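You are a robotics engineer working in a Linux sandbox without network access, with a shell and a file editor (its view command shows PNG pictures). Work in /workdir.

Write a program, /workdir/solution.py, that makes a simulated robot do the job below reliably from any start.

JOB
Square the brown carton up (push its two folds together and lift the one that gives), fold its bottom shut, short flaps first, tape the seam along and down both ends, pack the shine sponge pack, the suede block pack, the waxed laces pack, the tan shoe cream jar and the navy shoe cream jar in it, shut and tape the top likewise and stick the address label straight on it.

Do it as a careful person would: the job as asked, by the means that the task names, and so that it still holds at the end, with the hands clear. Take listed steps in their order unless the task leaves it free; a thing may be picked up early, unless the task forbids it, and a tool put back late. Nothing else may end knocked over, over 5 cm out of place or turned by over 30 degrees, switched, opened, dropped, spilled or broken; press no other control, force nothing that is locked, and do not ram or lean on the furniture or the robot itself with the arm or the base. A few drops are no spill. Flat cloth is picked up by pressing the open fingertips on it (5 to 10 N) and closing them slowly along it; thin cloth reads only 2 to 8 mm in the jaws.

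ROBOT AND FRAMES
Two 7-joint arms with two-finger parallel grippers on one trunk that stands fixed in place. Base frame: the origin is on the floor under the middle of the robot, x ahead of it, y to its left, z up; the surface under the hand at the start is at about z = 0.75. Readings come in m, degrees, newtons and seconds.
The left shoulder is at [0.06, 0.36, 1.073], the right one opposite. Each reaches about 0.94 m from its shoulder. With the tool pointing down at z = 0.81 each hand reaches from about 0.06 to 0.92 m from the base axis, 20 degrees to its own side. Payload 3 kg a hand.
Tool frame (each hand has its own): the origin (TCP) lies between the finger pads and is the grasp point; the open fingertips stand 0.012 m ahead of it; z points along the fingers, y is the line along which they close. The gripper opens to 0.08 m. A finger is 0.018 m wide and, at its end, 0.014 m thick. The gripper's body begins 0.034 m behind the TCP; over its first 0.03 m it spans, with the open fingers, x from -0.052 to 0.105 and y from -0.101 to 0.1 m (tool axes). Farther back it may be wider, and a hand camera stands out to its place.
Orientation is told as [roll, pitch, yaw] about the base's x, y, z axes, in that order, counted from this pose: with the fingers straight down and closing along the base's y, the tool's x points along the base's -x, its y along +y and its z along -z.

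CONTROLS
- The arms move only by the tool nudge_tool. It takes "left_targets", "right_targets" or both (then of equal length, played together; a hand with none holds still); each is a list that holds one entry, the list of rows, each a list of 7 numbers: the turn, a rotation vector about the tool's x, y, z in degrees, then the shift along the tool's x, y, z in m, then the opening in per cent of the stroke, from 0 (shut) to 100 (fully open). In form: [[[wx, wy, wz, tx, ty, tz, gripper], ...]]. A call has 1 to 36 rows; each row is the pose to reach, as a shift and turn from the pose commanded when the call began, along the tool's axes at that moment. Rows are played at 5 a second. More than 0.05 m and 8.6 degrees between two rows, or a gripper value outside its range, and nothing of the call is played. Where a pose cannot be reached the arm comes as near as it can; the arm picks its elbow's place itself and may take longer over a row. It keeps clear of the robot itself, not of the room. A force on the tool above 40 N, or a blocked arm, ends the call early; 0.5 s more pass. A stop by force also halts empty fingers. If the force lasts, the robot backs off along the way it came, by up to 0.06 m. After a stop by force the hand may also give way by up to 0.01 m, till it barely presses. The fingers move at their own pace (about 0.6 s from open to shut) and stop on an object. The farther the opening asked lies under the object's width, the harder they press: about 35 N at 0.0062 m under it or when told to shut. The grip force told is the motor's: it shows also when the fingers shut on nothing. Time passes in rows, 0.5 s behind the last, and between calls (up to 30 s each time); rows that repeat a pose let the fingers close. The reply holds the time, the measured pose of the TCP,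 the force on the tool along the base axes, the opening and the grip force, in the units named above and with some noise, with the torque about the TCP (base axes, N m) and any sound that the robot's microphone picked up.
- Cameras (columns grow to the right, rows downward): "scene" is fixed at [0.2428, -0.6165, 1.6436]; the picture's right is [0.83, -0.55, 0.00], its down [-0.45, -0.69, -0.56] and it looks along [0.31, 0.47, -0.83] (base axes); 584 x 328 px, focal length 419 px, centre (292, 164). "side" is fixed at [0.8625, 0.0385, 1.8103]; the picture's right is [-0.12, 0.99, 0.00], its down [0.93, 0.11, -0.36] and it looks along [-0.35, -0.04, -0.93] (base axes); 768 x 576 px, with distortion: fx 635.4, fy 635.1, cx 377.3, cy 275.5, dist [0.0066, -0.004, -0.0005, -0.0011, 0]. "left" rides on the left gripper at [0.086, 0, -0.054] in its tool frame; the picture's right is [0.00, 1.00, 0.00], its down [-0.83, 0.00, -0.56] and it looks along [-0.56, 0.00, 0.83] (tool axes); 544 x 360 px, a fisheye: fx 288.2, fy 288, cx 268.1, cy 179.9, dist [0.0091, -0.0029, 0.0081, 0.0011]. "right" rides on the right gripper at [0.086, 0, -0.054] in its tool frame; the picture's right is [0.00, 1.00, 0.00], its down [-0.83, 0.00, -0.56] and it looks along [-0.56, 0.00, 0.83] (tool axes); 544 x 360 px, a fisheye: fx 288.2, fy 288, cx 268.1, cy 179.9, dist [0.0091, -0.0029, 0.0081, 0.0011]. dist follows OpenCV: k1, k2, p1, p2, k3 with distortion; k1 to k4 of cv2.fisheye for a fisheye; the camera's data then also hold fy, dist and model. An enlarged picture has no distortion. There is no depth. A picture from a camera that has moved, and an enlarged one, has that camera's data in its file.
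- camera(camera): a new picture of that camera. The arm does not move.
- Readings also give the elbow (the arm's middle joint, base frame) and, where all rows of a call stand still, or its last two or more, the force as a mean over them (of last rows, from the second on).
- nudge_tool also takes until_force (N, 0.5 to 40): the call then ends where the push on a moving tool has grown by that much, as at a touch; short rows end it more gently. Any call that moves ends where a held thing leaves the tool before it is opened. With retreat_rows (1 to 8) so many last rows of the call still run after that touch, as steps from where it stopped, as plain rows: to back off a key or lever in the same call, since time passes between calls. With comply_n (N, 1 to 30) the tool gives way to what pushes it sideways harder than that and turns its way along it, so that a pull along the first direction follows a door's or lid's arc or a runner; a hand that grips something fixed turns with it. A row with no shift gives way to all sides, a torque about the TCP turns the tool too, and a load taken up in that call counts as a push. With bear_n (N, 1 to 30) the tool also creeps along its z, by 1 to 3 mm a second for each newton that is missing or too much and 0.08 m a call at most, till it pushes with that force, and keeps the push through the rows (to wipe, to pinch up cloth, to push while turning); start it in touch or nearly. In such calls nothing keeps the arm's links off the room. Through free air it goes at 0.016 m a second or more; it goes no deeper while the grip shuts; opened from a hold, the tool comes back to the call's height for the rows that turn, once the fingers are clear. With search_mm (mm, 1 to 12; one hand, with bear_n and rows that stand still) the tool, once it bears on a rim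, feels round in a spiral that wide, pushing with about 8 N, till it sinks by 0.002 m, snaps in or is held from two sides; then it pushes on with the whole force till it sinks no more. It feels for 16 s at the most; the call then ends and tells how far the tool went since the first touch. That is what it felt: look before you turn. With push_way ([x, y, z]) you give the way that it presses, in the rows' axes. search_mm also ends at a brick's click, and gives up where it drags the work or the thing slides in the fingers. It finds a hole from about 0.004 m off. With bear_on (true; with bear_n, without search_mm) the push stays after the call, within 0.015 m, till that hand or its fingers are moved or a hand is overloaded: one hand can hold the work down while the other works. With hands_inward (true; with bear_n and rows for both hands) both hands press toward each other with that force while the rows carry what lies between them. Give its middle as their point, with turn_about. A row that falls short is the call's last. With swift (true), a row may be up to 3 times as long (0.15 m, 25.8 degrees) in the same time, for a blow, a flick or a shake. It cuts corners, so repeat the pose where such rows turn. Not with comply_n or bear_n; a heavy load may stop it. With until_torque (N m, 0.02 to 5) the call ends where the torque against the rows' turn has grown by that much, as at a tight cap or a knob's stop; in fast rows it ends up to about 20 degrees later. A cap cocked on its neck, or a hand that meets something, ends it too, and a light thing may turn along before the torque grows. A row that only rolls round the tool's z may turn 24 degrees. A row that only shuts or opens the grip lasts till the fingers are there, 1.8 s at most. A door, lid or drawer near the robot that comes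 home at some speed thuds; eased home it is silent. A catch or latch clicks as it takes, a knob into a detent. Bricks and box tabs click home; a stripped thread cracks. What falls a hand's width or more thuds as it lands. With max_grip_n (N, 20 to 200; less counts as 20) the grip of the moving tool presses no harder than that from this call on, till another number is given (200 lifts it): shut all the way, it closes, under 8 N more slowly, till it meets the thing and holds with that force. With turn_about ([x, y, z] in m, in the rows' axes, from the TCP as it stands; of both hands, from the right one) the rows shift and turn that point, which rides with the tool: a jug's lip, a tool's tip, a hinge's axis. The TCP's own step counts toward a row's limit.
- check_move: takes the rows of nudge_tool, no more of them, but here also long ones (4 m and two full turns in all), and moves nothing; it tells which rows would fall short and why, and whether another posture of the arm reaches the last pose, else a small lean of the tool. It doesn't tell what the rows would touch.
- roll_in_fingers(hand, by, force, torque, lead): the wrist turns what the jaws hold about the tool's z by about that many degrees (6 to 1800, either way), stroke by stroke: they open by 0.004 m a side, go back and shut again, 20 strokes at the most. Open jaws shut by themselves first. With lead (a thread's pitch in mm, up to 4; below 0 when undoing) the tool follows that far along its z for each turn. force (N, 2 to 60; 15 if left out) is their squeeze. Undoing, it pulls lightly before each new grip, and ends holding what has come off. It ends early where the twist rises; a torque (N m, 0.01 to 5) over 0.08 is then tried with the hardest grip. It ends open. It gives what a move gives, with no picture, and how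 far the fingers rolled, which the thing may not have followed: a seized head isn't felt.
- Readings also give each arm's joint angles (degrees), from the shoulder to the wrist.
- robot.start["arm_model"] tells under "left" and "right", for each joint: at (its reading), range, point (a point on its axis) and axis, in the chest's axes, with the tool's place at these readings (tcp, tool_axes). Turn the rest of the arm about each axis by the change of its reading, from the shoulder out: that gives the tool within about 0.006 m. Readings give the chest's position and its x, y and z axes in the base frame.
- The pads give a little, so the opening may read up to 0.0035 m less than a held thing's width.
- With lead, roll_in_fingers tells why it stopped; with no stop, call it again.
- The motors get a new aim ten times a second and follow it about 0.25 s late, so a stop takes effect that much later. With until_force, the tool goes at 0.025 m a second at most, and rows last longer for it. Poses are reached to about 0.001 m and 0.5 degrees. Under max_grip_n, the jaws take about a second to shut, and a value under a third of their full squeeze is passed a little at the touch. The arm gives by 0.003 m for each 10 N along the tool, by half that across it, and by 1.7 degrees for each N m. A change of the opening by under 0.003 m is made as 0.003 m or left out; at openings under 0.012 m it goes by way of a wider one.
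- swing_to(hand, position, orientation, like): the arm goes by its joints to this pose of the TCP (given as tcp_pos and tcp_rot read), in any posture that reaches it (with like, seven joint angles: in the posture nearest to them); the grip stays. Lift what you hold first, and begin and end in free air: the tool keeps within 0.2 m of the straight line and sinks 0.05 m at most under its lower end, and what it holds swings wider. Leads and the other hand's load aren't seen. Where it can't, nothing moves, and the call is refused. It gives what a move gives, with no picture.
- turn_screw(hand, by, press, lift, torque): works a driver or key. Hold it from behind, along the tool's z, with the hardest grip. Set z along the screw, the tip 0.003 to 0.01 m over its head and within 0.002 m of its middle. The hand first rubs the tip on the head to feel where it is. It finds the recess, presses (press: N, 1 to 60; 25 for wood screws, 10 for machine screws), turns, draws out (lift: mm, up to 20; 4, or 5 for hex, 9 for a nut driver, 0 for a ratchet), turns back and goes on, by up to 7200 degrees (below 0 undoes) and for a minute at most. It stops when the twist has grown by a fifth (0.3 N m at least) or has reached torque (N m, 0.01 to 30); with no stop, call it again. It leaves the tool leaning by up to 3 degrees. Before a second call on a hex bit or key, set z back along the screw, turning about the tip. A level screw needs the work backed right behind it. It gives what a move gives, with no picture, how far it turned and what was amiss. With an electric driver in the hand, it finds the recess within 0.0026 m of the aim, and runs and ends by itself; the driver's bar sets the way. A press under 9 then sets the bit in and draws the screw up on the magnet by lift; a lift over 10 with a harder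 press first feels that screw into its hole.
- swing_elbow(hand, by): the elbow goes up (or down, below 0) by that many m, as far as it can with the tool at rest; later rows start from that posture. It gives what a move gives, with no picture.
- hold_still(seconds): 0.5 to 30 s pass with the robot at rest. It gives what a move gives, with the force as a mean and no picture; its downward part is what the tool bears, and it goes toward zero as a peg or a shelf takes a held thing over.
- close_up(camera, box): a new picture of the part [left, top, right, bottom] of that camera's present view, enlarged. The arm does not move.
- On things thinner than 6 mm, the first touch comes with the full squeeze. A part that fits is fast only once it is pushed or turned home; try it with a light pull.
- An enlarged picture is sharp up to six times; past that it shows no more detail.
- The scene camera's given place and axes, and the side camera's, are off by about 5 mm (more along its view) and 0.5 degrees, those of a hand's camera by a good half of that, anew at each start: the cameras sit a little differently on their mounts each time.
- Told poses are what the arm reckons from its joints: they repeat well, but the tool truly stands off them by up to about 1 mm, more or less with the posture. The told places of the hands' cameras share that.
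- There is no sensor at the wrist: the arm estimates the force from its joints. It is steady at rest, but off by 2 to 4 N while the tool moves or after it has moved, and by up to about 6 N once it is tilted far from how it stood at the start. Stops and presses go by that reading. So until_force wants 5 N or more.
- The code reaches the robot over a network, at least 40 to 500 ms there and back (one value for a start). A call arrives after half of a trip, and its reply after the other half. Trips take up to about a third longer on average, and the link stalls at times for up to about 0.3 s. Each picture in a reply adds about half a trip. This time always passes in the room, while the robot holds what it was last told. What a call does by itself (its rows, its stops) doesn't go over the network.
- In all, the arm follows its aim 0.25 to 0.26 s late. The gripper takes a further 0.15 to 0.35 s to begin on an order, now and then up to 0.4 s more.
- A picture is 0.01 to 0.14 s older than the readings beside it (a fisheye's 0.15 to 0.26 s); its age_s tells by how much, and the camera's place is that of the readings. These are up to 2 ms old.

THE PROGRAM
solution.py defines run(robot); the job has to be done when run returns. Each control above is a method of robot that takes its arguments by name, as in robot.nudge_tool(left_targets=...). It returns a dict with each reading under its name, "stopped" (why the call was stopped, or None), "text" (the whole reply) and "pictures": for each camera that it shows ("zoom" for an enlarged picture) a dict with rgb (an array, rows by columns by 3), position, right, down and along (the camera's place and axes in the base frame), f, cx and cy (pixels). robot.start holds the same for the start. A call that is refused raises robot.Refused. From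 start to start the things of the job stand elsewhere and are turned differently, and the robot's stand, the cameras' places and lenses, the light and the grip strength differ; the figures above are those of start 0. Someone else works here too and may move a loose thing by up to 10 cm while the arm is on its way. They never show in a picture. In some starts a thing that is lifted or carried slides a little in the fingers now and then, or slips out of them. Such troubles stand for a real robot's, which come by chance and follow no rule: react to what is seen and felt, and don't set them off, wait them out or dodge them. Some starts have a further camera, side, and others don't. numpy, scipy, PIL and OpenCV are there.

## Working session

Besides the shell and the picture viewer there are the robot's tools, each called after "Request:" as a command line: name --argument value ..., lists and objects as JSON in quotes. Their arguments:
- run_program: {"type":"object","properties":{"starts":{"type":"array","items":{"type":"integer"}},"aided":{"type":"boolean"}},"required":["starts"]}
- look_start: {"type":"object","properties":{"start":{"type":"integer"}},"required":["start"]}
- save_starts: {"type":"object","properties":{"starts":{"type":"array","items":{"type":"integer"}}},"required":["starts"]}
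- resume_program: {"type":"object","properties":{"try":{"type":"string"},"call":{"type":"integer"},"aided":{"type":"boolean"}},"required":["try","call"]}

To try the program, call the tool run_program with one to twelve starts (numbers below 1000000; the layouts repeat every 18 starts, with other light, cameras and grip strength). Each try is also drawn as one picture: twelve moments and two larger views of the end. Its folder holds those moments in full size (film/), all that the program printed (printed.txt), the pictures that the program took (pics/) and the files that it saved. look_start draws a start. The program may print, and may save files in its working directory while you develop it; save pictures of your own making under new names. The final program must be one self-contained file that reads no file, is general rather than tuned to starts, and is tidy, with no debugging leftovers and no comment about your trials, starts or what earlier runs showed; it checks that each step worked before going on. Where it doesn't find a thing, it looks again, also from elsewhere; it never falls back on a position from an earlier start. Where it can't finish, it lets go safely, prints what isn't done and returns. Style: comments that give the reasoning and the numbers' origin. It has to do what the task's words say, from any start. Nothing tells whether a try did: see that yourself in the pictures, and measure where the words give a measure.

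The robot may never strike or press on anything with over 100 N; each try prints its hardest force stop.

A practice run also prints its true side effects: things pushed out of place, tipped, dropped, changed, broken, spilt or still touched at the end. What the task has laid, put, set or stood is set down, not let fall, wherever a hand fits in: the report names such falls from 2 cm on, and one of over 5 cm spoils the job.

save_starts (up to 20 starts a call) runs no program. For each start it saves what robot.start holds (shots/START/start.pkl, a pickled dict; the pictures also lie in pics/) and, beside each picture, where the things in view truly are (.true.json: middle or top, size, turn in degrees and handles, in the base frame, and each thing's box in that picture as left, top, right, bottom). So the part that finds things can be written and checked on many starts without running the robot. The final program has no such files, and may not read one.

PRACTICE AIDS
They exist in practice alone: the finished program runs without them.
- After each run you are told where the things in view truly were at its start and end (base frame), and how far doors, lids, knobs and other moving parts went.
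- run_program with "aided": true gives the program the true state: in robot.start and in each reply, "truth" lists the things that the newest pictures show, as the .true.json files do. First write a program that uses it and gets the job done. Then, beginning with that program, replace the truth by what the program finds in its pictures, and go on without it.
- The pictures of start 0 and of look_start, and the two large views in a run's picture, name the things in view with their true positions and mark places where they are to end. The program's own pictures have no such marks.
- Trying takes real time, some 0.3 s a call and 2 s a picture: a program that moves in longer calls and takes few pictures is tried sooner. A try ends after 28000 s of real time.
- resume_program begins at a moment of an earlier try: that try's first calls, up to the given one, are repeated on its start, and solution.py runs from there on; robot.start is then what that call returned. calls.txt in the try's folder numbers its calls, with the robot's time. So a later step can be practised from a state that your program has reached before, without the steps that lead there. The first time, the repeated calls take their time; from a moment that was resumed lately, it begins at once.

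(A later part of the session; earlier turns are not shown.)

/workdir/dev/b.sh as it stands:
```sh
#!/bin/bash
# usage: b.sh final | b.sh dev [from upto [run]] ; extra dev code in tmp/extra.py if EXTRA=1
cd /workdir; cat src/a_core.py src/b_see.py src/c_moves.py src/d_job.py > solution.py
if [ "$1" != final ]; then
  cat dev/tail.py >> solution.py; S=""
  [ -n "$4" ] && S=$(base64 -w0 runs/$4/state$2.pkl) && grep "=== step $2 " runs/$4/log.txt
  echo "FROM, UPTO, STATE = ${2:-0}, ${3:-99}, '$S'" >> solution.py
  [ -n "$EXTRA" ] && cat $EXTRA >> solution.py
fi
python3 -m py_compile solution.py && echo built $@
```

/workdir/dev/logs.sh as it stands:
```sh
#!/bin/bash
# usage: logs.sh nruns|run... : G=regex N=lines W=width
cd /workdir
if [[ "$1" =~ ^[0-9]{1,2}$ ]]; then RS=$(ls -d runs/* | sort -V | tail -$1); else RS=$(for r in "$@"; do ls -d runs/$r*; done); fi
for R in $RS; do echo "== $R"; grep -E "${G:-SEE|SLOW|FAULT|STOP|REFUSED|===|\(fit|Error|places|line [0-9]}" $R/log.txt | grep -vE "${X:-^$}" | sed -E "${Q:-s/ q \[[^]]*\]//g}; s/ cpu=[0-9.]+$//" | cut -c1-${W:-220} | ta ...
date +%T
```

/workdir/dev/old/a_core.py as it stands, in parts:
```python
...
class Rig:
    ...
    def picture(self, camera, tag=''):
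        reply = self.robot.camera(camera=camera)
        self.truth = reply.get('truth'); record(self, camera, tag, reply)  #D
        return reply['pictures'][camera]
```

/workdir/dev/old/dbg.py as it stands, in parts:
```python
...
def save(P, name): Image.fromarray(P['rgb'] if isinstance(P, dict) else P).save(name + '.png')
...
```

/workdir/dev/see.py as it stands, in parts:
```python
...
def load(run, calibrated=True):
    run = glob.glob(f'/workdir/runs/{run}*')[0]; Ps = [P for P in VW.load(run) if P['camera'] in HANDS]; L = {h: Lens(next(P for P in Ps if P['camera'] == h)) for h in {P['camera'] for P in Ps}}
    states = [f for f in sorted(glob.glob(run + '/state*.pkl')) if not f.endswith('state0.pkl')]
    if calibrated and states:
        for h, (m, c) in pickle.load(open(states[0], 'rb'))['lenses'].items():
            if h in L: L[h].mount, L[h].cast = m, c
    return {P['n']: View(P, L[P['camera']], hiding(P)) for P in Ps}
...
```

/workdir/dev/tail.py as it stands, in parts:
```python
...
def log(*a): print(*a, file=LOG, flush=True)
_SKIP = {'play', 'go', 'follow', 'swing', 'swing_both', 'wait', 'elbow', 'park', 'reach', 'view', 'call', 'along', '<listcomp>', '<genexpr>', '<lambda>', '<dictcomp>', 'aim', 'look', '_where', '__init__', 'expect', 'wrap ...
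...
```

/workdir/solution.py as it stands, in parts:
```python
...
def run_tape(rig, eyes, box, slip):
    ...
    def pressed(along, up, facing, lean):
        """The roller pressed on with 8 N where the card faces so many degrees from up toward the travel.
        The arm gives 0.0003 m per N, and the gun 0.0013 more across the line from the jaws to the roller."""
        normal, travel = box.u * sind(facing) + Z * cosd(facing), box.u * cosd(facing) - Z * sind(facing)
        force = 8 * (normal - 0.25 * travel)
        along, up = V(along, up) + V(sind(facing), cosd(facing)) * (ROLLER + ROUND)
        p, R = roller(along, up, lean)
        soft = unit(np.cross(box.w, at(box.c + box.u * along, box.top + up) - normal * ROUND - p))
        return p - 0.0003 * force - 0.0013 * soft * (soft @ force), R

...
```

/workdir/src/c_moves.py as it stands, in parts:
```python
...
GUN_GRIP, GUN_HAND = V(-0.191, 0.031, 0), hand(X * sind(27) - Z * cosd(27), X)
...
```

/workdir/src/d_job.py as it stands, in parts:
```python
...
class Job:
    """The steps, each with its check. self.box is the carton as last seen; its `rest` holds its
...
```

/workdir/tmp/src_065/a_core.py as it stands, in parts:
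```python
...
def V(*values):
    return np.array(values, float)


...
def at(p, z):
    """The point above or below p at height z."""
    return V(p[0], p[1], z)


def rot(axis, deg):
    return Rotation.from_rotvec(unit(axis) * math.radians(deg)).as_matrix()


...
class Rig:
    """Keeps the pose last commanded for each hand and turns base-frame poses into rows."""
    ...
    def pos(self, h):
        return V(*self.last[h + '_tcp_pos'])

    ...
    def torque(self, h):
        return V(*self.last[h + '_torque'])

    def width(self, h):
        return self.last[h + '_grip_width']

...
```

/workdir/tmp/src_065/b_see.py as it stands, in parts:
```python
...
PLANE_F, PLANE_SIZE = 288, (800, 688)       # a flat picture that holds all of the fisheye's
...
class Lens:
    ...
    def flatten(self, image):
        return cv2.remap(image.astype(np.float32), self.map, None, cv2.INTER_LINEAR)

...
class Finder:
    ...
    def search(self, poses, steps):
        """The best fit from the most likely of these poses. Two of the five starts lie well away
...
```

```bash
cd /workdir; G='fold_|SEE|FAULT' W=200 dev/logs.sh 1
```

```text
== runs/066_start140
[100] swing fold_short:987 t=218.0   | l [0.504,0.081,1.084] [0,0,-130] F [1,0,1] T [0.1,0.2,0.2] w 0.0403
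[101] swing fold_short:987 t=220.4   | r [0.807,-0.169,1.083] [0,-14,50] F [0,1,2] T [-0.3,0.1,0.1] w 0.0403
[102] nudge fold_short:988 t=221.6   | l [0.504,0.081,1.054] [0,0,-130] F [-1,0,-1] T [0.2,-0.2,0.0] w 0.08 | r [0.807,-0.168,1.053] [0,-14,50] F [-1,0,1] T [0.2,0.2,-0.1] w 0.08
[104] SEE confirm fold_short:989 carton/D (0.654,-0.046) 49.5 90.4 2.1 0.202 1.000 0.364 q=0.65  err -1.3,-2.7mm -0.5 0.7 leftb=-0,frontb=0,backb=-0,rightb=-0
[105] nudge fold_short:990 t=223.9   | l [0.504,0.081,0.994] [0,0,-130] F [1,1,1] T [0.0,0.1,0.0] w 0.08 | r [0.807,-0.168,0.993] [0,-14,50] F [-1,-1,0] T [0.2,-0.0,0.0] w 0.08
[106] nudge fold_short:991 t=229.5   | l [0.55,0.042,0.947] [1,0,-130] F [3,-3,7] T [-0.2,-0.3,0.1] w 0.08 | r [0.762,-0.128,0.948] [1,-14,50] F [-5,2,7] T [0.5,0.3,0.2] w 0.08
[107] nudge fold_short:992 t=232.5   | l [0.545,0.045,0.916] [1,0,-130] F [2,-3,6] T [0.0,-0.0,0.1] w 0.08 | r [0.766,-0.133,0.914] [0,-14,50] F [-3,3,4] T [0.0,0.2,-0.1] w 0.08
[108] hold_ fold_short:993 t=238.1   | l [0.545,0.046,0.916] [1,0,-130] F [3,-2,5] T [0.0,0.0,0.2] w 0.08 | r [0.766,-0.133,0.914] [0,-14,50] F [-3,2,3] T [-0.0,0.2,-0.1] w 0.08
[109] nudge fold_short:994 t=240.7   | l [0.548,0.044,0.984] [0,0,-130] F [1,-1,0] T [0.2,0.1,-0.0] w 0.08 | r [0.763,-0.131,0.984] [0,-14,50] F [1,0,0] T [0.0,0.1,-0.2] w 0.08
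[110] nudge fold_short:995 t=242.0   | l [0.518,0.068,1.074] [0,0,-130] F [1,0,0] T [0.1,0.1,0.0] w 0.08 | r [0.791,-0.155,1.073] [0,-14,50] F [-1,0,1] T [-0.1,0.0,-0.1] w 0.08
[114] SEE find act:1586 carton/D (0.656,-0.047) 49.5 89.3 1.8 -0.472 87.9 88.3 q=0.71  err 0.1,-2.6mm -0.5 0.8 leftb=88,frontb=0,backb=-0,rightb=90
[115] swing fold_long:1026 t=251.4   | l [0.73,0.093,1.137] [0,0,-131] F [0,1,1] T [-0.0,0.0,0.1] w 0.08
[116] swing fold_long:1026 t=253.5   | r [0.583,-0.187,1.132] [0,-30,49] F [-1,0,-1] T [0.0,-0.1,-0.0] w 0.08
[118] SEE confirm fold_long:1027 carton/D (0.656,-0.046) 49.8 89.3 1.8 -0.472 87.9 88.3 q=0.62  err 0.3,-1.6mm -0.2 0.8 leftb=88,frontb=0,backb=-0,rightb=90
[119] nudge fold_long:1028 t=256.6   | l [0.73,0.093,1.007] [0,0,-130] F [0,0,1] T [0.0,0.1,0.0] w 0.08 | r [0.583,-0.187,1.002] [0,-30,49] F [0,0,0] T [0.1,0.0,0.1] w 0.08
[120] nudge fold_long:1029 t=258.2   | l [0.707,0.067,1.007] [0,0,-130] F [0,0,1] T [0.1,0.1,0.1] w 0.08 | r [0.605,-0.16,1.001] [0,-30,49] F [-1,1,0] T [-0.4,-0.3,-0.1] w 0.08
[121] nudge fold_long:1030 t=264.2   | l [0.66,0.011,0.955] [0,0,-130] F [0,-4,7] T [0.2,0.1,0.3] w 0.0798 | r [0.647,-0.111,0.959] [0,-30,49] F [1,2,10] T [0.1,0.3,0.2] w 0.08
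[122] hold_ fold_long:1031 t=268.8   | l [0.66,0.011,0.955] [0,0,-130] F [-1,-4,6] T [0.1,0.0,0.2] w 0.0798 | r [0.647,-0.111,0.958] [0,-30,49] F [2,2,9] T [0.1,0.2,0.2] w 0.08
[123] nudge fold_long:1032 t=271.6   | l [0.681,0.036,1.05] [0,0,-131] F [1,1,0] T [0.1,0.0,0.1] w 0.08 | r [0.628,-0.135,1.053] [0,-30,50] F [-1,1,-1] T [-0.0,0.1,-0.1] w 0.08
[127] SEE find shut:1592 carton/D (0.655,-0.048) 49.5 88.6 47.6 48.2 89.4 88.0 q=0.71  err -0.4,-1.4mm -0.5 0.9 leftb=89,frontb=46,backb=49,rightb=90
17:46:27
```

```bash
cd /workdir; cat > tmp/x_tape.py <<'E'
_play = Rig.play
def play(self, paths, **o):
    f = _sys._getframe(1)
    while f and f.f_code.co_name != 'run_tape': f = f.f_back
    if f and list(paths) == ['right'] and SPLIT:
        box = f.f_locals['box']; slip = f.f_locals['slip']
        def roller_at(p, R):
            axes = R @ GUN_HAND.T @ rot(Y, slip[1]); c = p - axes @ (GUN_GRIP - X * slip[0]) - at(box.c, box.top); return V(c @ box.u, c @ box.w, c[2])
        a = roller_at(*paths['right'][-1][:2])
        if abs(a[0]) > 0.1 and a[2] < 0.03 and (abs(roller_at(self.p['right'], self.R['right'])[0]) > 0.11) and roller_at(self.p['right'], self.R['right'])[2] < 0.015:
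            for i in range(0, len(paths['right']), SPLIT):
                r = _play(self, {'right': paths['right'][i:i + SPLIT]}, **o)
                log('      ROLL aim', (roller_at(self.p['right'], self.R['right']) * 1e3).round(1), 'is', (roller_at(self.pos('right'), self.axes('right')) * 1e3).round(1), 'Tw %.2f' % (self.torque('right') @ box.w), 'w', self.width('right'), [l for l in self.last['text'].split('\n') if 'heard' in l])
            return r
    return _play(self, paths, **o)
Rig.play = play; _SKIP.add('play')
_ach = Job.achieve
def achieve(self, done, act, look, tries=1): return _ach(self, done, act, look, 1)
Job.achieve = achieve
SPLIT = 2
E
EXTRA=tmp/x_tape.py dev/b.sh dev 9 9 065_start137
```

```text
=== step 9 tape its top begins after call 355 t=754.0 16:47:46
built dev 9 9 065_start137
```

Request:
resume_program --try "065_start137" --call 355 --aided false

```text
start 137: the program ran to its end; ended at 900 s after 86 calls; force stops 0; side effects: none; picture: runs/067_start137/film.png
truly, at the start (base frame, m): brown carton middle [0.683, 0.116, 0.752], turned -84.0 degrees; shine sponge pack middle [0.698, 0.342, 0.777], turned -92.0 degrees; brown carton inside top [0.639, 0.111, 0.838], turned -84.0 degrees; suede block pack middle [0.69, 0.447, 0.772], turned 4.0 degrees; waxed laces pack middle [0.594, 0.297, 0.77], turned 1.0 degrees; tan shoe cream jar middle [0.57, 0.454, 0.779], turned -89.0 degrees; navy shoe cream jar middle [0.572, 0.374, 0.779], turned -89.0 degrees; address label middle [0.671, -0.406, 0.834], turned -91.0 degrees; order board middle [0.639, 0.381, 0.754], turned -89.0 degrees; brown carton back wall middle [0.7, -0.053, 0.762], turned to 178.0 degrees (shut 90.0, open 0.0); brown carton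 back bottom flap middle [0.607, -0.063, 0.762], turned to 0.0 degrees (shut 90.0, open 0.0); brown carton back top flap middle [0.794, -0.044, 0.762], turned to 0.0 degrees (shut 90.0, open 0.0); brown carton front bottom flap middle [0.59, 0.106, 0.752], turned to 0.0 degrees (shut 90.0, open 0.0); brown carton left wall middle [0.679, 0.151, 0.759], turned to 2.0 degrees (shut 90.0, open 0.0); brown carton left bottom flap middle [0.59, 0.142, 0.759], turned to 0.0 degrees (shut 90.0, open 0.0); red tape gun middle [0.748, -0.251, 0.788], turned -1.0 degrees
truly, at the end (base frame, m): brown carton middle [0.66, 0.084, 0.802], turned -40.0 degrees; shine sponge pack middle [0.624, 0.04, 0.771], turned 50.0 degrees; brown carton inside top [0.604, 0.018, 0.758], turned -40.0 degrees; suede block pack middle [0.623, 0.038, 0.802], turned 50.0 degrees; waxed laces pack middle [0.622, 0.038, 0.826], turned -130.0 degrees; tan shoe cream jar middle [0.573, -0.021, 0.773], turned -151.0 degrees; navy shoe cream jar middle [0.572, -0.021, 0.813], turned -151.0 degrees; address label middle [0.671, -0.406, 0.834], turned -91.0 degrees; label feeder middle [0.697, -0.407, 0.796], turned -91.0 degrees; order board middle [0.639, 0.381, 0.754], turned -89.0 degrees; tape gun board middle [0.748, -0.336, 0.754], turned -91.0 degrees; beige rag middle [0.692, -0.619, 0.767], its own corners [[0.703, -0.625, 0.753], [0.775, -0.666, 0.753], [0.625, -0.721, 0.757], [0.62, -0.579, 0.753]], 38% lying open; brown carton left top flap middle [0.545, 0.068, 0.849], turned to 90.0 degrees (shut 90.0, open 0.0)
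truly, parts that move: brown carton back wall turns from 90 (shut) to 0 (open) degrees: 178 at the start, 45 to 178 on the way, 90.8 at the end; brown carton back bottom flap turns from 90 (shut) to 0 (open) degrees: 0 at the start, -3.2 to 90.3 on the way, 90 at the end; brown carton back top flap turns from 90 (shut) to 0 (open) degrees: 0 at the start, -84.9 to 90.3 on the way, 89.7 at the end; brown carton front bottom flap turns from 90 (shut) to 0 (open) degrees: 0 at the start, 0 to 90.3 on the way, 90 at the end; brown carton left wall turns from 90 (shut) to 0 (open) degrees: 2 at the start, 2 to 135 on the way, 89.2 at the end; brown carton left bottom flap turns from 90 (shut) to 0 (open) degrees: 0 at the start, -0.3 to 149.9 on the way, 89.7 at the end; brown carton left top flap turns from 90 (shut) to 0 (open) degrees: 0 at the start, -0.8 to 149.6 on the way, 90 at the end; brown carton front top flap turns from 90 (shut) to 0 (open) degrees: 0 at the start, 0 to 90.3 on the way, 90.2 at the end
Stopped, as it did not take. Not done: tape its top.
```

```bash
cd /workdir; G='ROLL|SEE|FAULT|heard' X='^\[.*run_tape.*heard' W=200 dev/logs.sh 1
```

```text
== runs/067_start137
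[361] SEE find see_gun:1596 tape gun (0.658,-0.239) -1.2 q=0.76
[361] SEE fit see_gun:1597 address label (0.671,-0.408) -1.5 q=0.70
[364] SEE confirm take_gun:1144 tape gun (0.656,-0.239) -0.9 q=0.62
[370] SEE slip tape:1238 [-5.0000e-04  2.8068e+00]
[373] SEE confirm run_tape:1192 carton/U (0.604,0.016) 49.4 91.1 50.2 48.7 87.2 86.9 q=0.67
      ROLL aim [-145.2   -0.   -58.8] is [-145.1   -0.5  -58.2] Tw 0.04 w 0.0218 []
      ROLL aim [-137.3   -0.   -57.6] is [-138.    -0.8  -57.5] Tw -0.04 w 0.0218 []
      ROLL aim [-129.5   -0.   -56.3] is [-135.5   -1.2  -58. ] Tw -0.71 w 0.0222 ['heard: rip']
      ROLL aim [-125.6   -0.   -55.7] is [-132.    -0.4  -56.9] Tw -0.53 w 0.0226 []
      ROLL aim [-125.6   -0.   -55.7] is [-131.9   -0.5  -56.8] Tw -0.54 w 0.0226 []
      ROLL aim [-125.6   -0.   -48.1] is [-131.3   -1.1  -49.9] Tw -0.76 w 0.0226 []
      ROLL aim [-125.6   -0.   -40.5] is [-130.8   -0.7  -41.1] Tw -0.66 w 0.0226 []
      ROLL aim [-125.6   -0.   -32.9] is [-131.    -0.8  -34.8] Tw -0.62 w 0.0226 []
      ROLL aim [-125.6   -0.   -25.3] is [-130.8   -1.   -26.5] Tw -0.60 w 0.0226 []
      ROLL aim [-125.6   -0.   -17.7] is [-130.8   -0.4  -18.8] Tw -0.62 w 0.0226 []
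      ROLL aim [-125.6   -0.   -10.1] is [-130.8   -1.3  -11. ] Tw -0.57 w 0.0226 []
      ROLL aim [-125.6   -0.    -2.5] is [-130.8   -0.7   -3.4] Tw -0.59 w 0.0226 []
      ROLL aim [-125.6   -0.     1.3] is [-130.7   -1.1    0.3] Tw -0.65 w 0.0226 []
      ROLL aim [-125.    -0.     5.4] is [-129.8   -0.5    4.3] Tw -0.66 w 0.0226 ['heard: snap, rip']
      ROLL aim [-123.7   -0.     8.7] is [-126.5    0.5    9.7] Tw -0.45 w 0.0226 []
      ROLL aim [-121.8   -0.    11. ] is [-1.233e+02 -1.000e-01  1.170e+01] Tw -0.31 w 0.0226 []
      ROLL aim [-119.6   -0.    11.8] is [-123.3   -0.5   11.5] Tw -0.45 w 0.0226 []
      ROLL aim [-118.6   -0.    11.7] is [-122.8   -0.3   11.9] Tw -0.57 w 0.0226 []
      ROLL aim [131.5   0.    9.8] is [132.5  -0.9   9.8] Tw -0.15 w 0.0237 []
      ROLL aim [135.2   0.   11.9] is [137.6  -0.3   9.2] Tw 0.27 w 0.0222 []
      ROLL aim [138.1   0.   11.3] is [139.5  -0.5   9.4] Tw 0.42 w 0.0222 []
      ROLL aim [140.3   0.    8.1] is [141.4  -1.5   7. ] Tw 0.37 w 0.0222 []
      ROLL aim [142.6   0.    5. ] is [142.6  -0.5   5.7] Tw 0.30 w 0.0222 []
      ROLL aim [145.   0.   2.] is [145.3  -0.9   1.3] Tw 0.45 w 0.0222 []
      ROLL aim [144.9   0.   -3.4] is [145.4  -0.8  -3.3] Tw 0.48 w 0.0222 []
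      ROLL aim [144.9   0.   -8.7] is [145.7  -0.8  -9.5] Tw 0.47 w 0.0222 []
      ROLL aim [145.   0. -14.] is [145.5  -1.2 -14.3] Tw 0.46 w 0.0222 []
      ROLL aim [139.9   0.  -13.7] is [140.5  -0.7 -14.5] Tw 0.42 w 0.0222 []
      ROLL aim [134.7   0.  -13.4] is [138.3  -0.6 -14.1] Tw 0.71 w 0.0222 []
      ROLL aim [129.6   0.  -13.1] is [135.   -0.6 -14.2] Tw 0.80 w 0.0226 ['heard: rip']
      ROLL aim [127.   0. -13.] is [132.7  -0.6 -14.5] Tw 0.88 w 0.0229 []
      ROLL aim [127.    0.  -20.8] is [ 1.322e+02 -1.000e-01 -2.230e+01] Tw 0.85 w 0.0229 []
      ROLL aim [127.    0.  -28.6] is [ 1.323e+02  1.000e-01 -2.930e+01] Tw 0.91 w 0.0229 ['heard: rip']
      ROLL aim [127.    0.  -36.5] is [131.7  -0.  -37.2] Tw 0.73 w 0.0229 ['heard: snap, rip']
      ROLL aim [127.    0.  -44.3] is [131.6  -0.3 -45.2] Tw 0.85 w 0.0229 []
      ROLL aim [127.    0.  -52.1] is [ 1.317e+02 -1.000e-01 -5.290e+01] Tw 0.83 w 0.0229 ['heard: rip']
      ROLL aim [127.   0. -56.] is [131.3  -0.2 -57.3] Tw 0.94 w 0.0233 []
[435] SEE find tape_seam:1616 carton/U (0.605,0.017) 49.4 91.5 83.3 87.4 90.7 90.8 q=0.68
[437] SEE tape tape_seam:1616 False
[437] FAULT tape_seam:1616 it did not take 
18:09:54
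```

```bash
cd /workdir; sed -i "s/log('      ROLL aim', (roller_at(self.p\['right'\], self.R\['right'\]) \* 1e3).round(1), 'is', (roller_at(self.pos('right'), self.axes('right')) \* 1e3).round(1)/log('      ROLL aim', (roller_at(self.p['right'], self.R['right']) * 1e3).round().astype(int), 'is', (roller_at(self.pos('right'), self.axes('right')) * 1e3).round().astype(int)/" tmp/x_tape.py; EXTRA=tmp/x_tape.py dev/b.sh dev 9 9 065_start137; sed -i 's/force = 8 \* (normal - 0.25 \* travel)/force = (8 + 4 * ramp(-facing, 30, 80)) * (normal - 0.25 * travel)/' solution.py; grep -n "force = (8" solution.py
```

```text
=== step 9 tape its top begins after call 355 t=754.0 16:47:46
built dev 9 9 065_start137
1182:        force = (8 + 4 * ramp(-facing, 30, 80)) * (normal - 0.25 * travel)
```

Request:
resume_program --try "065_start137" --call 355 --aided false

```text
start 137: the program ran to its end; ended at 894 s after 85 calls; force stops 0; side effects: none; picture: runs/068_start137/film.png
truly, at the start (base frame, m): brown carton middle [0.683, 0.116, 0.752], turned -84.0 degrees; shine sponge pack middle [0.698, 0.342, 0.777], turned -92.0 degrees; brown carton inside top [0.639, 0.111, 0.838], turned -84.0 degrees; suede block pack middle [0.69, 0.447, 0.772], turned 4.0 degrees; waxed laces pack middle [0.594, 0.297, 0.77], turned 1.0 degrees; tan shoe cream jar middle [0.57, 0.454, 0.779], turned -89.0 degrees; navy shoe cream jar middle [0.572, 0.374, 0.779], turned -89.0 degrees; address label middle [0.671, -0.406, 0.834], turned -91.0 degrees; order board middle [0.639, 0.381, 0.754], turned -89.0 degrees; brown carton back wall middle [0.7, -0.053, 0.762], turned to 178.0 degrees (shut 90.0, open 0.0); brown carton back bottom flap middle [0.607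, -0.063, 0.762], turned to 0.0 degrees (shut 90.0, open 0.0); brown carton back top flap middle [0.794, -0.044, 0.762], turned to 0.0 degrees (shut 90.0, open 0.0); brown carton front bottom flap middle [0.59, 0.106, 0.752], turned to 0.0 degrees (shut 90.0, open 0.0); brown carton left wall middle [0.679, 0.151, 0.759], turned to 2.0 degrees (shut 90.0, open 0.0); brown carton left bottom flap middle [0.59, 0.142, 0.759], turned to 0.0 degrees (shut 90.0, open 0.0); red tape gun middle [0.748, -0.251, 0.788], turned -1.0 degrees
truly, at the end (base frame, m): brown carton middle [0.659, 0.083, 0.802], turned -40.0 degrees; shine sponge pack middle [0.623, 0.039, 0.771], turned 50.0 degrees; suede block pack middle [0.623, 0.037, 0.802], turned 50.0 degrees; waxed laces pack middle [0.622, 0.038, 0.826], turned -130.0 degrees; address label middle [0.671, -0.406, 0.834], turned -91.0 degrees; label feeder middle [0.697, -0.407, 0.796], turned -91.0 degrees; order board middle [0.639, 0.381, 0.754], turned -89.0 degrees; tape gun board middle [0.748, -0.336, 0.754], turned -91.0 degrees; beige rag middle [0.692, -0.619, 0.767], its own corners [[0.703, -0.625, 0.753], [0.775, -0.666, 0.753], [0.625, -0.721, 0.757], [0.62, -0.579, 0.753]], 38% lying open
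truly, parts that move: brown carton back wall turns from 90 (shut) to 0 (open) degrees: 178 at the start, 90.8 to 178 on the way, 90.8 at the end; brown carton back bottom flap turns from 90 (shut) to 0 (open) degrees: 0 at the start, 0 to 90 on the way, 90 at the end; brown carton back top flap turns from 90 (shut) to 0 (open) degrees: 0 at the start, 0 to 90.3 on the way, 90.1 at the end; brown carton front bottom flap turns from 90 (shut) to 0 (open) degrees: 0 at the start, 0 to 0 on the way, 0 at the end; brown carton left wall turns from 90 (shut) to 0 (open) degrees: 2 at the start, 2 to 89.2 on the way, 89.2 at the end; brown carton left bottom flap turns from 90 (shut) to 0 (open) degrees: 0 at the start, 0 to 0 on the way, 0 at the end; brown carton front top flap turns from 90 (shut) to 0 (open) degrees: 49.1 at the start, 49.1 to 90.3 on the way, 90.3 at the end; brown carton left top flap turns from 90 (shut) to 0 (open) degrees: 89 at the start, 89 to 90.3 on the way, 90 at the end
```

```bash
cd /workdir; G='ROLL|SEE|FAULT|heard' X='^\[.*run_tape.*heard' W=200 dev/logs.sh 1
```

```text
== runs/068_start137
[361] SEE find see_gun:1596 tape gun (0.658,-0.239) -0.9 q=0.76
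[361] SEE fit see_gun:1597 address label (0.671,-0.407) -1.3 q=0.70
[364] SEE confirm take_gun:1144 tape gun (0.656,-0.238) -0.8 q=0.62
[370] SEE slip tape:1238 [-9.0000e-04  3.2887e+00]
[373] SEE confirm run_tape:1192 carton/U (0.604,0.016) 49.4 91.1 50.2 48.7 87.2 86.9 q=0.68
      ROLL aim [-146    0  -59] is [-146   -2  -58] Tw 0.03 w 0.0218 []
      ROLL aim [-138    0  -57] is [-138   -1  -57] Tw 0.05 w 0.0218 []
      ROLL aim [-131    0  -56] is [-137   -1  -56] Tw -0.61 w 0.0218 []
      ROLL aim [-123    0  -54] is [-130   -1  -56] Tw -0.77 w 0.0226 ['heard: rip']
      ROLL aim [-119    0  -54] is [-127   -1  -54] Tw -0.60 w 0.0229 []
      ROLL aim [-119    0  -54] is [-127   -1  -54] Tw -0.61 w 0.0229 []
      ROLL aim [-119    0  -46] is [-126   -1  -48] Tw -0.92 w 0.0229 []
      ROLL aim [-119    0  -38] is [-126   -1  -39] Tw -0.71 w 0.0229 ['heard: snap, rip']
      ROLL aim [-119    0  -31] is [-126   -2  -33] Tw -0.72 w 0.0229 []
      ROLL aim [-119    0  -23] is [-126   -2  -25] Tw -0.68 w 0.0229 ['heard: rip']
      ROLL aim [-119    0  -16] is [-125   -1  -17] Tw -0.72 w 0.0229 []
      ROLL aim [-119    0   -8] is [-125   -2   -9] Tw -0.55 w 0.0229 []
      ROLL aim [-119    0    0] is [-125   -1   -1] Tw -0.69 w 0.0229 []
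      ROLL aim [-119    0    3] is [-125   -1    2] Tw -0.74 w 0.0229 []
      ROLL aim [-120    0    6] is [-125   -1    6] Tw -0.62 w 0.0229 []
      ROLL aim [-122    0    9] is [-123    0   10] Tw -0.43 w 0.0229 []
      ROLL aim [-122    0   11] is [-124    0   12] Tw -0.39 w 0.0226 []
      ROLL aim [-120    0   12] is [-122    0   13] Tw -0.39 w 0.0226 ['heard: rip']
      ROLL aim [-119    0   12] is [-122    0   13] Tw -0.32 w 0.0226 []
      ROLL aim [132   0  10] is [130  -1  11] Tw -0.24 w 0.0237 []
      ROLL aim [135   0  12] is [134   0  12] Tw -0.11 w 0.0233 []
      ROLL aim [138   0  11] is [140   1   9] Tw 0.44 w 0.0222 []
      ROLL aim [140   0   8] is [141   0   7] Tw 0.52 w 0.0222 []
      ROLL aim [143   0   5] is [142   0   5] Tw 0.39 w 0.0222 []
      ROLL aim [145   0   2] is [145  -1   2] Tw 0.15 w 0.0222 []
      ROLL aim [145   0  -3] is [145   0  -4] Tw 0.46 w 0.0222 []
      ROLL aim [145   0  -9] is [146   0  -9] Tw 0.32 w 0.0222 []
      ROLL aim [145   0 -14] is [145   0 -14] Tw 0.41 w 0.0222 []
      ROLL aim [140   0 -14] is [140   0 -14] Tw 0.26 w 0.0222 []
      ROLL aim [135   0 -13] is [138   0 -15] Tw 0.68 w 0.0222 ['heard: rip']
      ROLL aim [130   0 -13] is [135   1 -14] Tw 0.79 w 0.0226 []
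      ROLL aim [127   0 -13] is [133   0 -14] Tw 0.85 w 0.0229 []
      ROLL aim [127   0 -21] is [132   1 -22] Tw 0.95 w 0.0233 []
      ROLL aim [127   0 -29] is [132   0 -30] Tw 0.77 w 0.0233 ['heard: rip']
      ROLL aim [127   0 -36] is [132   1 -38] Tw 0.88 w 0.0233 ['heard: snap, rip']
      ROLL aim [127   0 -44] is [132   1 -46] Tw 0.90 w 0.0233 []
      ROLL aim [127   0 -52] is [132   1 -54] Tw 0.91 w 0.0233 ['heard: rip']
      ROLL aim [127   0 -56] is [132   1 -57] Tw 0.85 w 0.0233 []
[436] SEE find tape_seam:1616 carton/U (0.604,0.016) 49.4 91.5 82.4 88.8 91.8 91.1 q=0.69
[438] SEE tape tape_seam:1616 True
18:16:08
```

```bash
cd /workdir; python3 - <<'E'
import json,glob,re
for r in sorted(glob.glob('runs/06[2-5]_*')+glob.glob('runs/05[78]_*')):
    try: L=[json.loads(l) for l in open(r+'/views.json')]
    except Exception: continue
    g=[(d['state']['right_grip_force'],d['state']['right_grip_width']) for d in L if re.search(r' tape:\d+',d['tag'])]
    s=re.findall(r'SEE slip \S+ \[(.*?)\]',open(r+'/log.txt').read())
    w=re.findall(r'run_tape.*\| r .* w ([\d.]+)',open(r+'/log.txt').read())
    if g: print(r[5:],g[:2],[round(float(x.split()[1]),1) for x in s],max(map(float,w),default=0))
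E
```

```text
062_start100 [(32.7, 0.0218), (33.7, 0.0218)] [0.1, 0.4] 0.0226
062_start101 [(27.3, 0.0218), (27.2, 0.0218)] [1.8] 0.0227
063_start103 [(24.6, 0.022), (23.9, 0.022)] [2.9] 0.0228
063_start104 [(36.7, 0.0218), (37.1, 0.0221)] [-0.4, -0.0] 0.0221
063_start105 [(37.6, 0.022), (37.8, 0.022)] [2.7] 0.022
063_start106 [(27.5, 0.022), (27.4, 0.0218)] [0.5, 0.7] 0.0225
063_start107 [(36.0, 0.0219), (35.7, 0.0219)] [0.5, 0.9] 0.0222
063_start108 [(36.7, 0.0218), (36.9, 0.0218)] [0.2, 0.2] 0.0222
063_start109 [(37.8, 0.0219), (38.4, 0.0219)] [0.4, 0.4] 0.0222
063_start110 [(41.8, 0.0219), (42.4, 0.0219)] [0.0] 0.022
063_start111 [(41.9, 0.0218), (41.7, 0.0218)] [0.1] 0.0221
063_start112 [(28.1, 0.0218), (28.4, 0.0218)] [0.6, 0.4] 0.0224
063_start113 [(41.5, 0.022), (41.0, 0.022)] [0.0, 0.1] 0.0222
063_start114 [(25.2, 0.0221), (24.7, 0.0218)] [3.7] 0.0228
064_start119 [(34.4, 0.022), (34.5, 0.022)] [0.4] 0.022
064_start121 [(24.2, 0.022), (23.8, 0.0219)] [2.2] 0.0223
064_start122 [(31.3, 0.022), (30.3, 0.022)] [0.1, -0.1, 0.4, 0.7] 0.022
064_start124 [(41.9, 0.0219), (42.2, 0.0219)] [-0.1, 0.0] 0.022
064_start125 [(23.4, 0.0221), (24.1, 0.0218)] [2.2] 0.0221
064_start126 [(40.8, 0.0218), (40.3, 0.0218)] [-0.1] 0.0221
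064_start127 [(32.3, 0.022), (32.1, 0.022)] [-0.2, 0.2] 0.022
064_start128 [(24.7, 0.0221), (24.9, 0.0218)] [2.2, 2.9] 0.0221
064_start130 [(41.9, 0.0219), (42.0, 0.0219)] [0.0] 0.0219
064_start131 [(32.8, 0.022), (32.8, 0.022)] [0.4] 0.0223
064_start132 [(39.3, 0.0218), (38.6, 0.0218)] [-0.1, 0.1] 0.0221
064_start135 [(36.9, 0.0218), (36.8, 0.0218)] [0.1] 0.0221
065_start105 [(37.9, 0.022), (37.8, 0.022)] [0.0, 0.3] 0.022
065_start119 [(34.6, 0.022), (33.9, 0.022)] [0.1, 0.6] 0.022
065_start136 [(27.9, 0.022), (27.9, 0.022)] [3.0, 3.4] 0.028
065_start137 [(22.9, 0.0218), (23.1, 0.0218)] [3.2, 3.2, 2.9, 3.0, 2.8] 0.0292
065_start138 [(29.0, 0.0219), (28.9, 0.0219)] [0.8, 0.9] 0.0226
065_start139 [(41.1, 0.0218), (41.3, 0.0218)] [-0.1, -0.2] 0.022
065_start141 [(36.5, 0.0218), (36.7, 0.0218)] [0.1, 2.2] 0.0221
065_start143 [(30.2, 0.0218), (29.8, 0.0218)] [0.6, 0.5] 0.0224
065_start144 [(42.9, 0.0219), (42.7, 0.0219)] [-0.4, -0.2] 0.0221
065_start145 [(28.8, 0.022), (29.1, 0.022)] [0.3, 0.3] 0.0223
```

```bash
cd /workdir; python3 - <<'E'
exec(open('/workdir/dev/see.py').read())
from PIL import Image
Vs=load('065_start105')
ims=[]
for n in (358,361):
    v=Vs[n]; im=np.dstack([v.lens.flatten(v.picture['rgb'][...,k]) for k in range(3)])
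    # top view at z=0.8 about the gun
    px=3000; xs=np.arange(0.50,0.85,1/px); ys=np.arange(-0.24,-0.42,-1/px)
    P=np.dstack(np.broadcast_arrays(xs[None,:],ys[:,None],0.81)); q=(P-v.origin)@v.axes; pix=(q[...,:2]/q[...,2:]*PLANE_F+V(*PLANE_SIZE)/2).astype(np.float32)
    ims.append((cv2.remap(im,pix,None,cv2.INTER_CUBIC)*1.5).clip(0,255).astype(np.uint8))
Image.fromarray(np.vstack(ims)).save('tmp/a.png')
E
```

```text
(no output)
```

View /workdir/tmp/a.png

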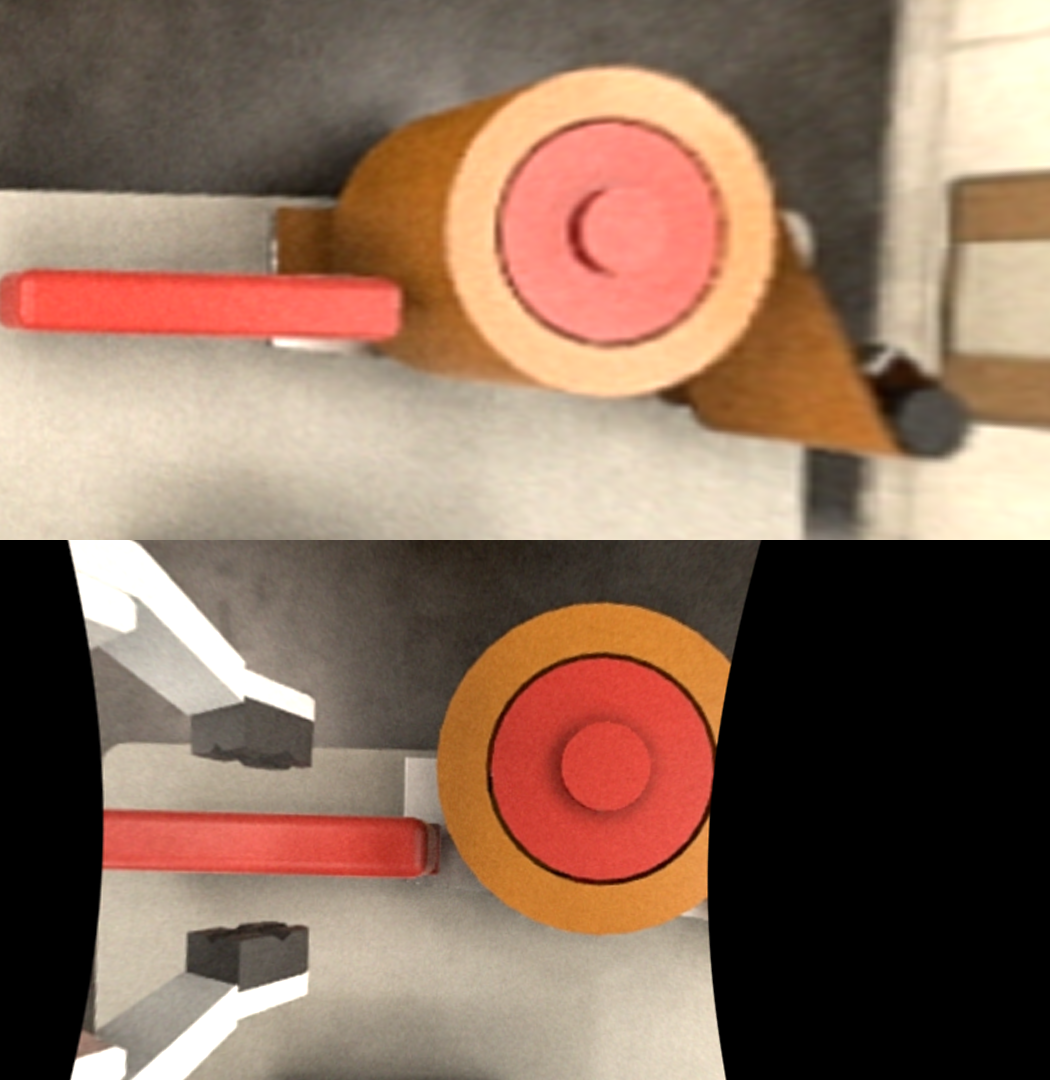

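```bash
cd /workdir; for r in 065_start136 065_start137 067_start137 068_start137; do echo == $r; grep -E "run_tape:(119[7-9]|120[0-9])" runs/$r/log.txt | grep -E "\| r " | sed -E 's/ q \[[^]]*\]//g; s/heard[^|]*//; s/\| l [^|]*//' | awk '{w=$NF; if (w>0.0232 || $0 ~ /swing/) print}' | cut -c1-150; done
```

```text
== 065_start136
[157] swing run_tape:1198 t=376.2   | r [0.678,-0.133,1.144] [-12,-60,60] F [4,-3,-1] T [-0.5,-0.5,0.3] w 0.0224
[159] swing run_tape:1200 t=382.1   | r [0.607,-0.074,1.147] [-10,-60,58] F [1,-1,8] T [-0.4,0.0,0.1] w 0.022
[378] swing run_tape:1198 t=894.7   | r [0.684,-0.13,1.058] [-12,-59,60] F [4,-2,0] T [-0.8,-0.5,0.3] w 0.0224
[379] nudge run_tape:1199 t=899.3  | r [0.612,-0.072,1.063] [-13,-59,61] F [3,-1,10] T [-0.5,-0.6,0.4] w 0.028
[380] swing run_tape:1200 t=900.5   | r [0.612,-0.071,1.063] [-12,-60,61] F [3,0,10] T [-0.5,-0.6,0.3] w 0.0276
[384] nudge run_tape:1206 t=915.3  | r [0.408,0.099,1.029] [-59,-41,98] F [1,0,3] T [-0.4,-0.3,0.2] w 0.0234
== 065_start137
[157] swing run_tape:1198 t=336.1   | r [0.706,-0.068,1.144] [-12,-59,60] F [2,-3,-1] T [-0.5,-0.3,-0.1] w 0.0226
[159] swing run_tape:1200 t=341.5   | r [0.635,-0.008,1.147] [-9,-60,58] F [1,-2,6] T [0.1,0.1,0.1] w 0.0218
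[378] swing run_tape:1198 t=800.4   | r [0.704,-0.072,1.058] [-12,-59,60] F [-1,-3,1] T [-0.6,-0.5,-0.2] w 0.0226
[379] nudge run_tape:1199 t=804.8  | r [0.634,-0.012,1.062] [-12,-60,60] F [1,-5,7] T [-0.2,-0.6,0.3] w 0.0292
[380] swing run_tape:1200 t=805.8   | r [0.634,-0.012,1.062] [-12,-60,60] F [1,-4,6] T [-0.1,-0.5,0.1] w 0.0289
[384] nudge run_tape:1206 t=820.5  | r [0.433,0.162,1.028] [-59,-42,97] F [-1,-2,2] T [-0.2,-0.4,0.0] w 0.0237
[426] swing run_tape:1198 t=917.2   | r [0.705,-0.071,1.058] [-12,-59,60] F [2,-2,-2] T [-0.6,-0.4,-0.1] w 0.0226
[427] nudge run_tape:1199 t=921.6  | r [0.635,-0.011,1.062] [-12,-60,60] F [1,-2,7] T [-0.3,-0.4,0.2] w 0.0285
[428] swing run_tape:1200 t=922.6   | r [0.635,-0.011,1.063] [-12,-60,60] F [2,-2,7] T [-0.2,-0.5,0.1] w 0.0281
[432] nudge run_tape:1206 t=936.7  | r [0.433,0.162,1.028] [-59,-42,97] F [0,-2,2] T [-0.1,-0.2,0.2] w 0.0237
[474] swing run_tape:1198 t=1034.4   | r [0.707,-0.071,1.058] [-12,-59,60] F [2,-4,-2] T [-0.4,-0.4,0.1] w 0.0226
[475] nudge run_tape:1199 t=1038.8  | r [0.636,-0.011,1.062] [-13,-60,60] F [2,-3,7] T [-0.3,-0.7,0.1] w 0.0289
[476] swing run_tape:1200 t=1039.8   | r [0.636,-0.011,1.062] [-12,-60,60] F [2,-2,7] T [-0.3,-0.7,0.1] w 0.0289
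[480] nudge run_tape:1206 t=1054.6  | r [0.434,0.162,1.028] [-59,-42,98] F [-1,-1,1] T [-0.1,-0.2,-0.1] w 0.0241
[522] swing run_tape:1198 t=1151.9   | r [0.708,-0.07,1.058] [-12,-60,60] F [1,-4,-2] T [-0.3,-0.6,-0.2] w 0.0226
[523] nudge run_tape:1199 t=1156.3  | r [0.637,-0.01,1.062] [-12,-60,60] F [0,-3,8] T [-0.3,-0.5,-0.1] w 0.0289
[524] swing run_tape:1200 t=1157.2   | r [0.637,-0.011,1.062] [-12,-60,60] F [0,-2,7] T [-0.2,-0.6,-0.1] w 0.0289
[528] nudge run_tape:1206 t=1171.1  | r [0.435,0.163,1.028] [-59,-42,98] F [0,0,2] T [-0.1,-0.2,0.0] w 0.0241
== 067_start137
[396] swing run_tape:1201 t=813.1   | r [0.705,-0.072,1.058] [-12,-59,60] F [2,-4,-2] T [-0.5,-0.5,0.1] w 0.0226
[397] nudge run_tape:1202 t=817.5  | r [0.634,-0.012,1.062] [-12,-60,60] F [-1,-4,8] T [-0.2,-0.5,-0.0] w 0.0289
[398] swing run_tape:1203 t=818.5   | r [0.634,-0.012,1.062] [-12,-60,60] F [0,-2,6] T [-0.2,-0.6,-0.0] w 0.0285
[402] nudge run_tape:1209 t=832.4  | r [0.432,0.162,1.029] [-59,-42,97] F [0,-2,1] T [-0.0,-0.5,0.2] w 0.0241
== 068_start137
[397] swing run_tape:1201 t=812.7   | r [0.705,-0.073,1.058] [-12,-59,60] F [1,-3,-1] T [-0.6,-0.4,0.0] w 0.0226
[398] nudge run_tape:1202 t=817.1  | r [0.634,-0.013,1.062] [-13,-60,60] F [1,-3,9] T [-0.3,-0.7,0.1] w 0.0289
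[399] swing run_tape:1203 t=818.1   | r [0.634,-0.013,1.063] [-12,-60,60] F [0,-2,8] T [-0.4,-0.7,0.0] w 0.0289
[403] nudge run_tape:1209 t=832.8  | r [0.432,0.162,1.028] [-59,-42,97] F [1,-4,1] T [-0.1,-0.3,0.2] w 0.0241
```

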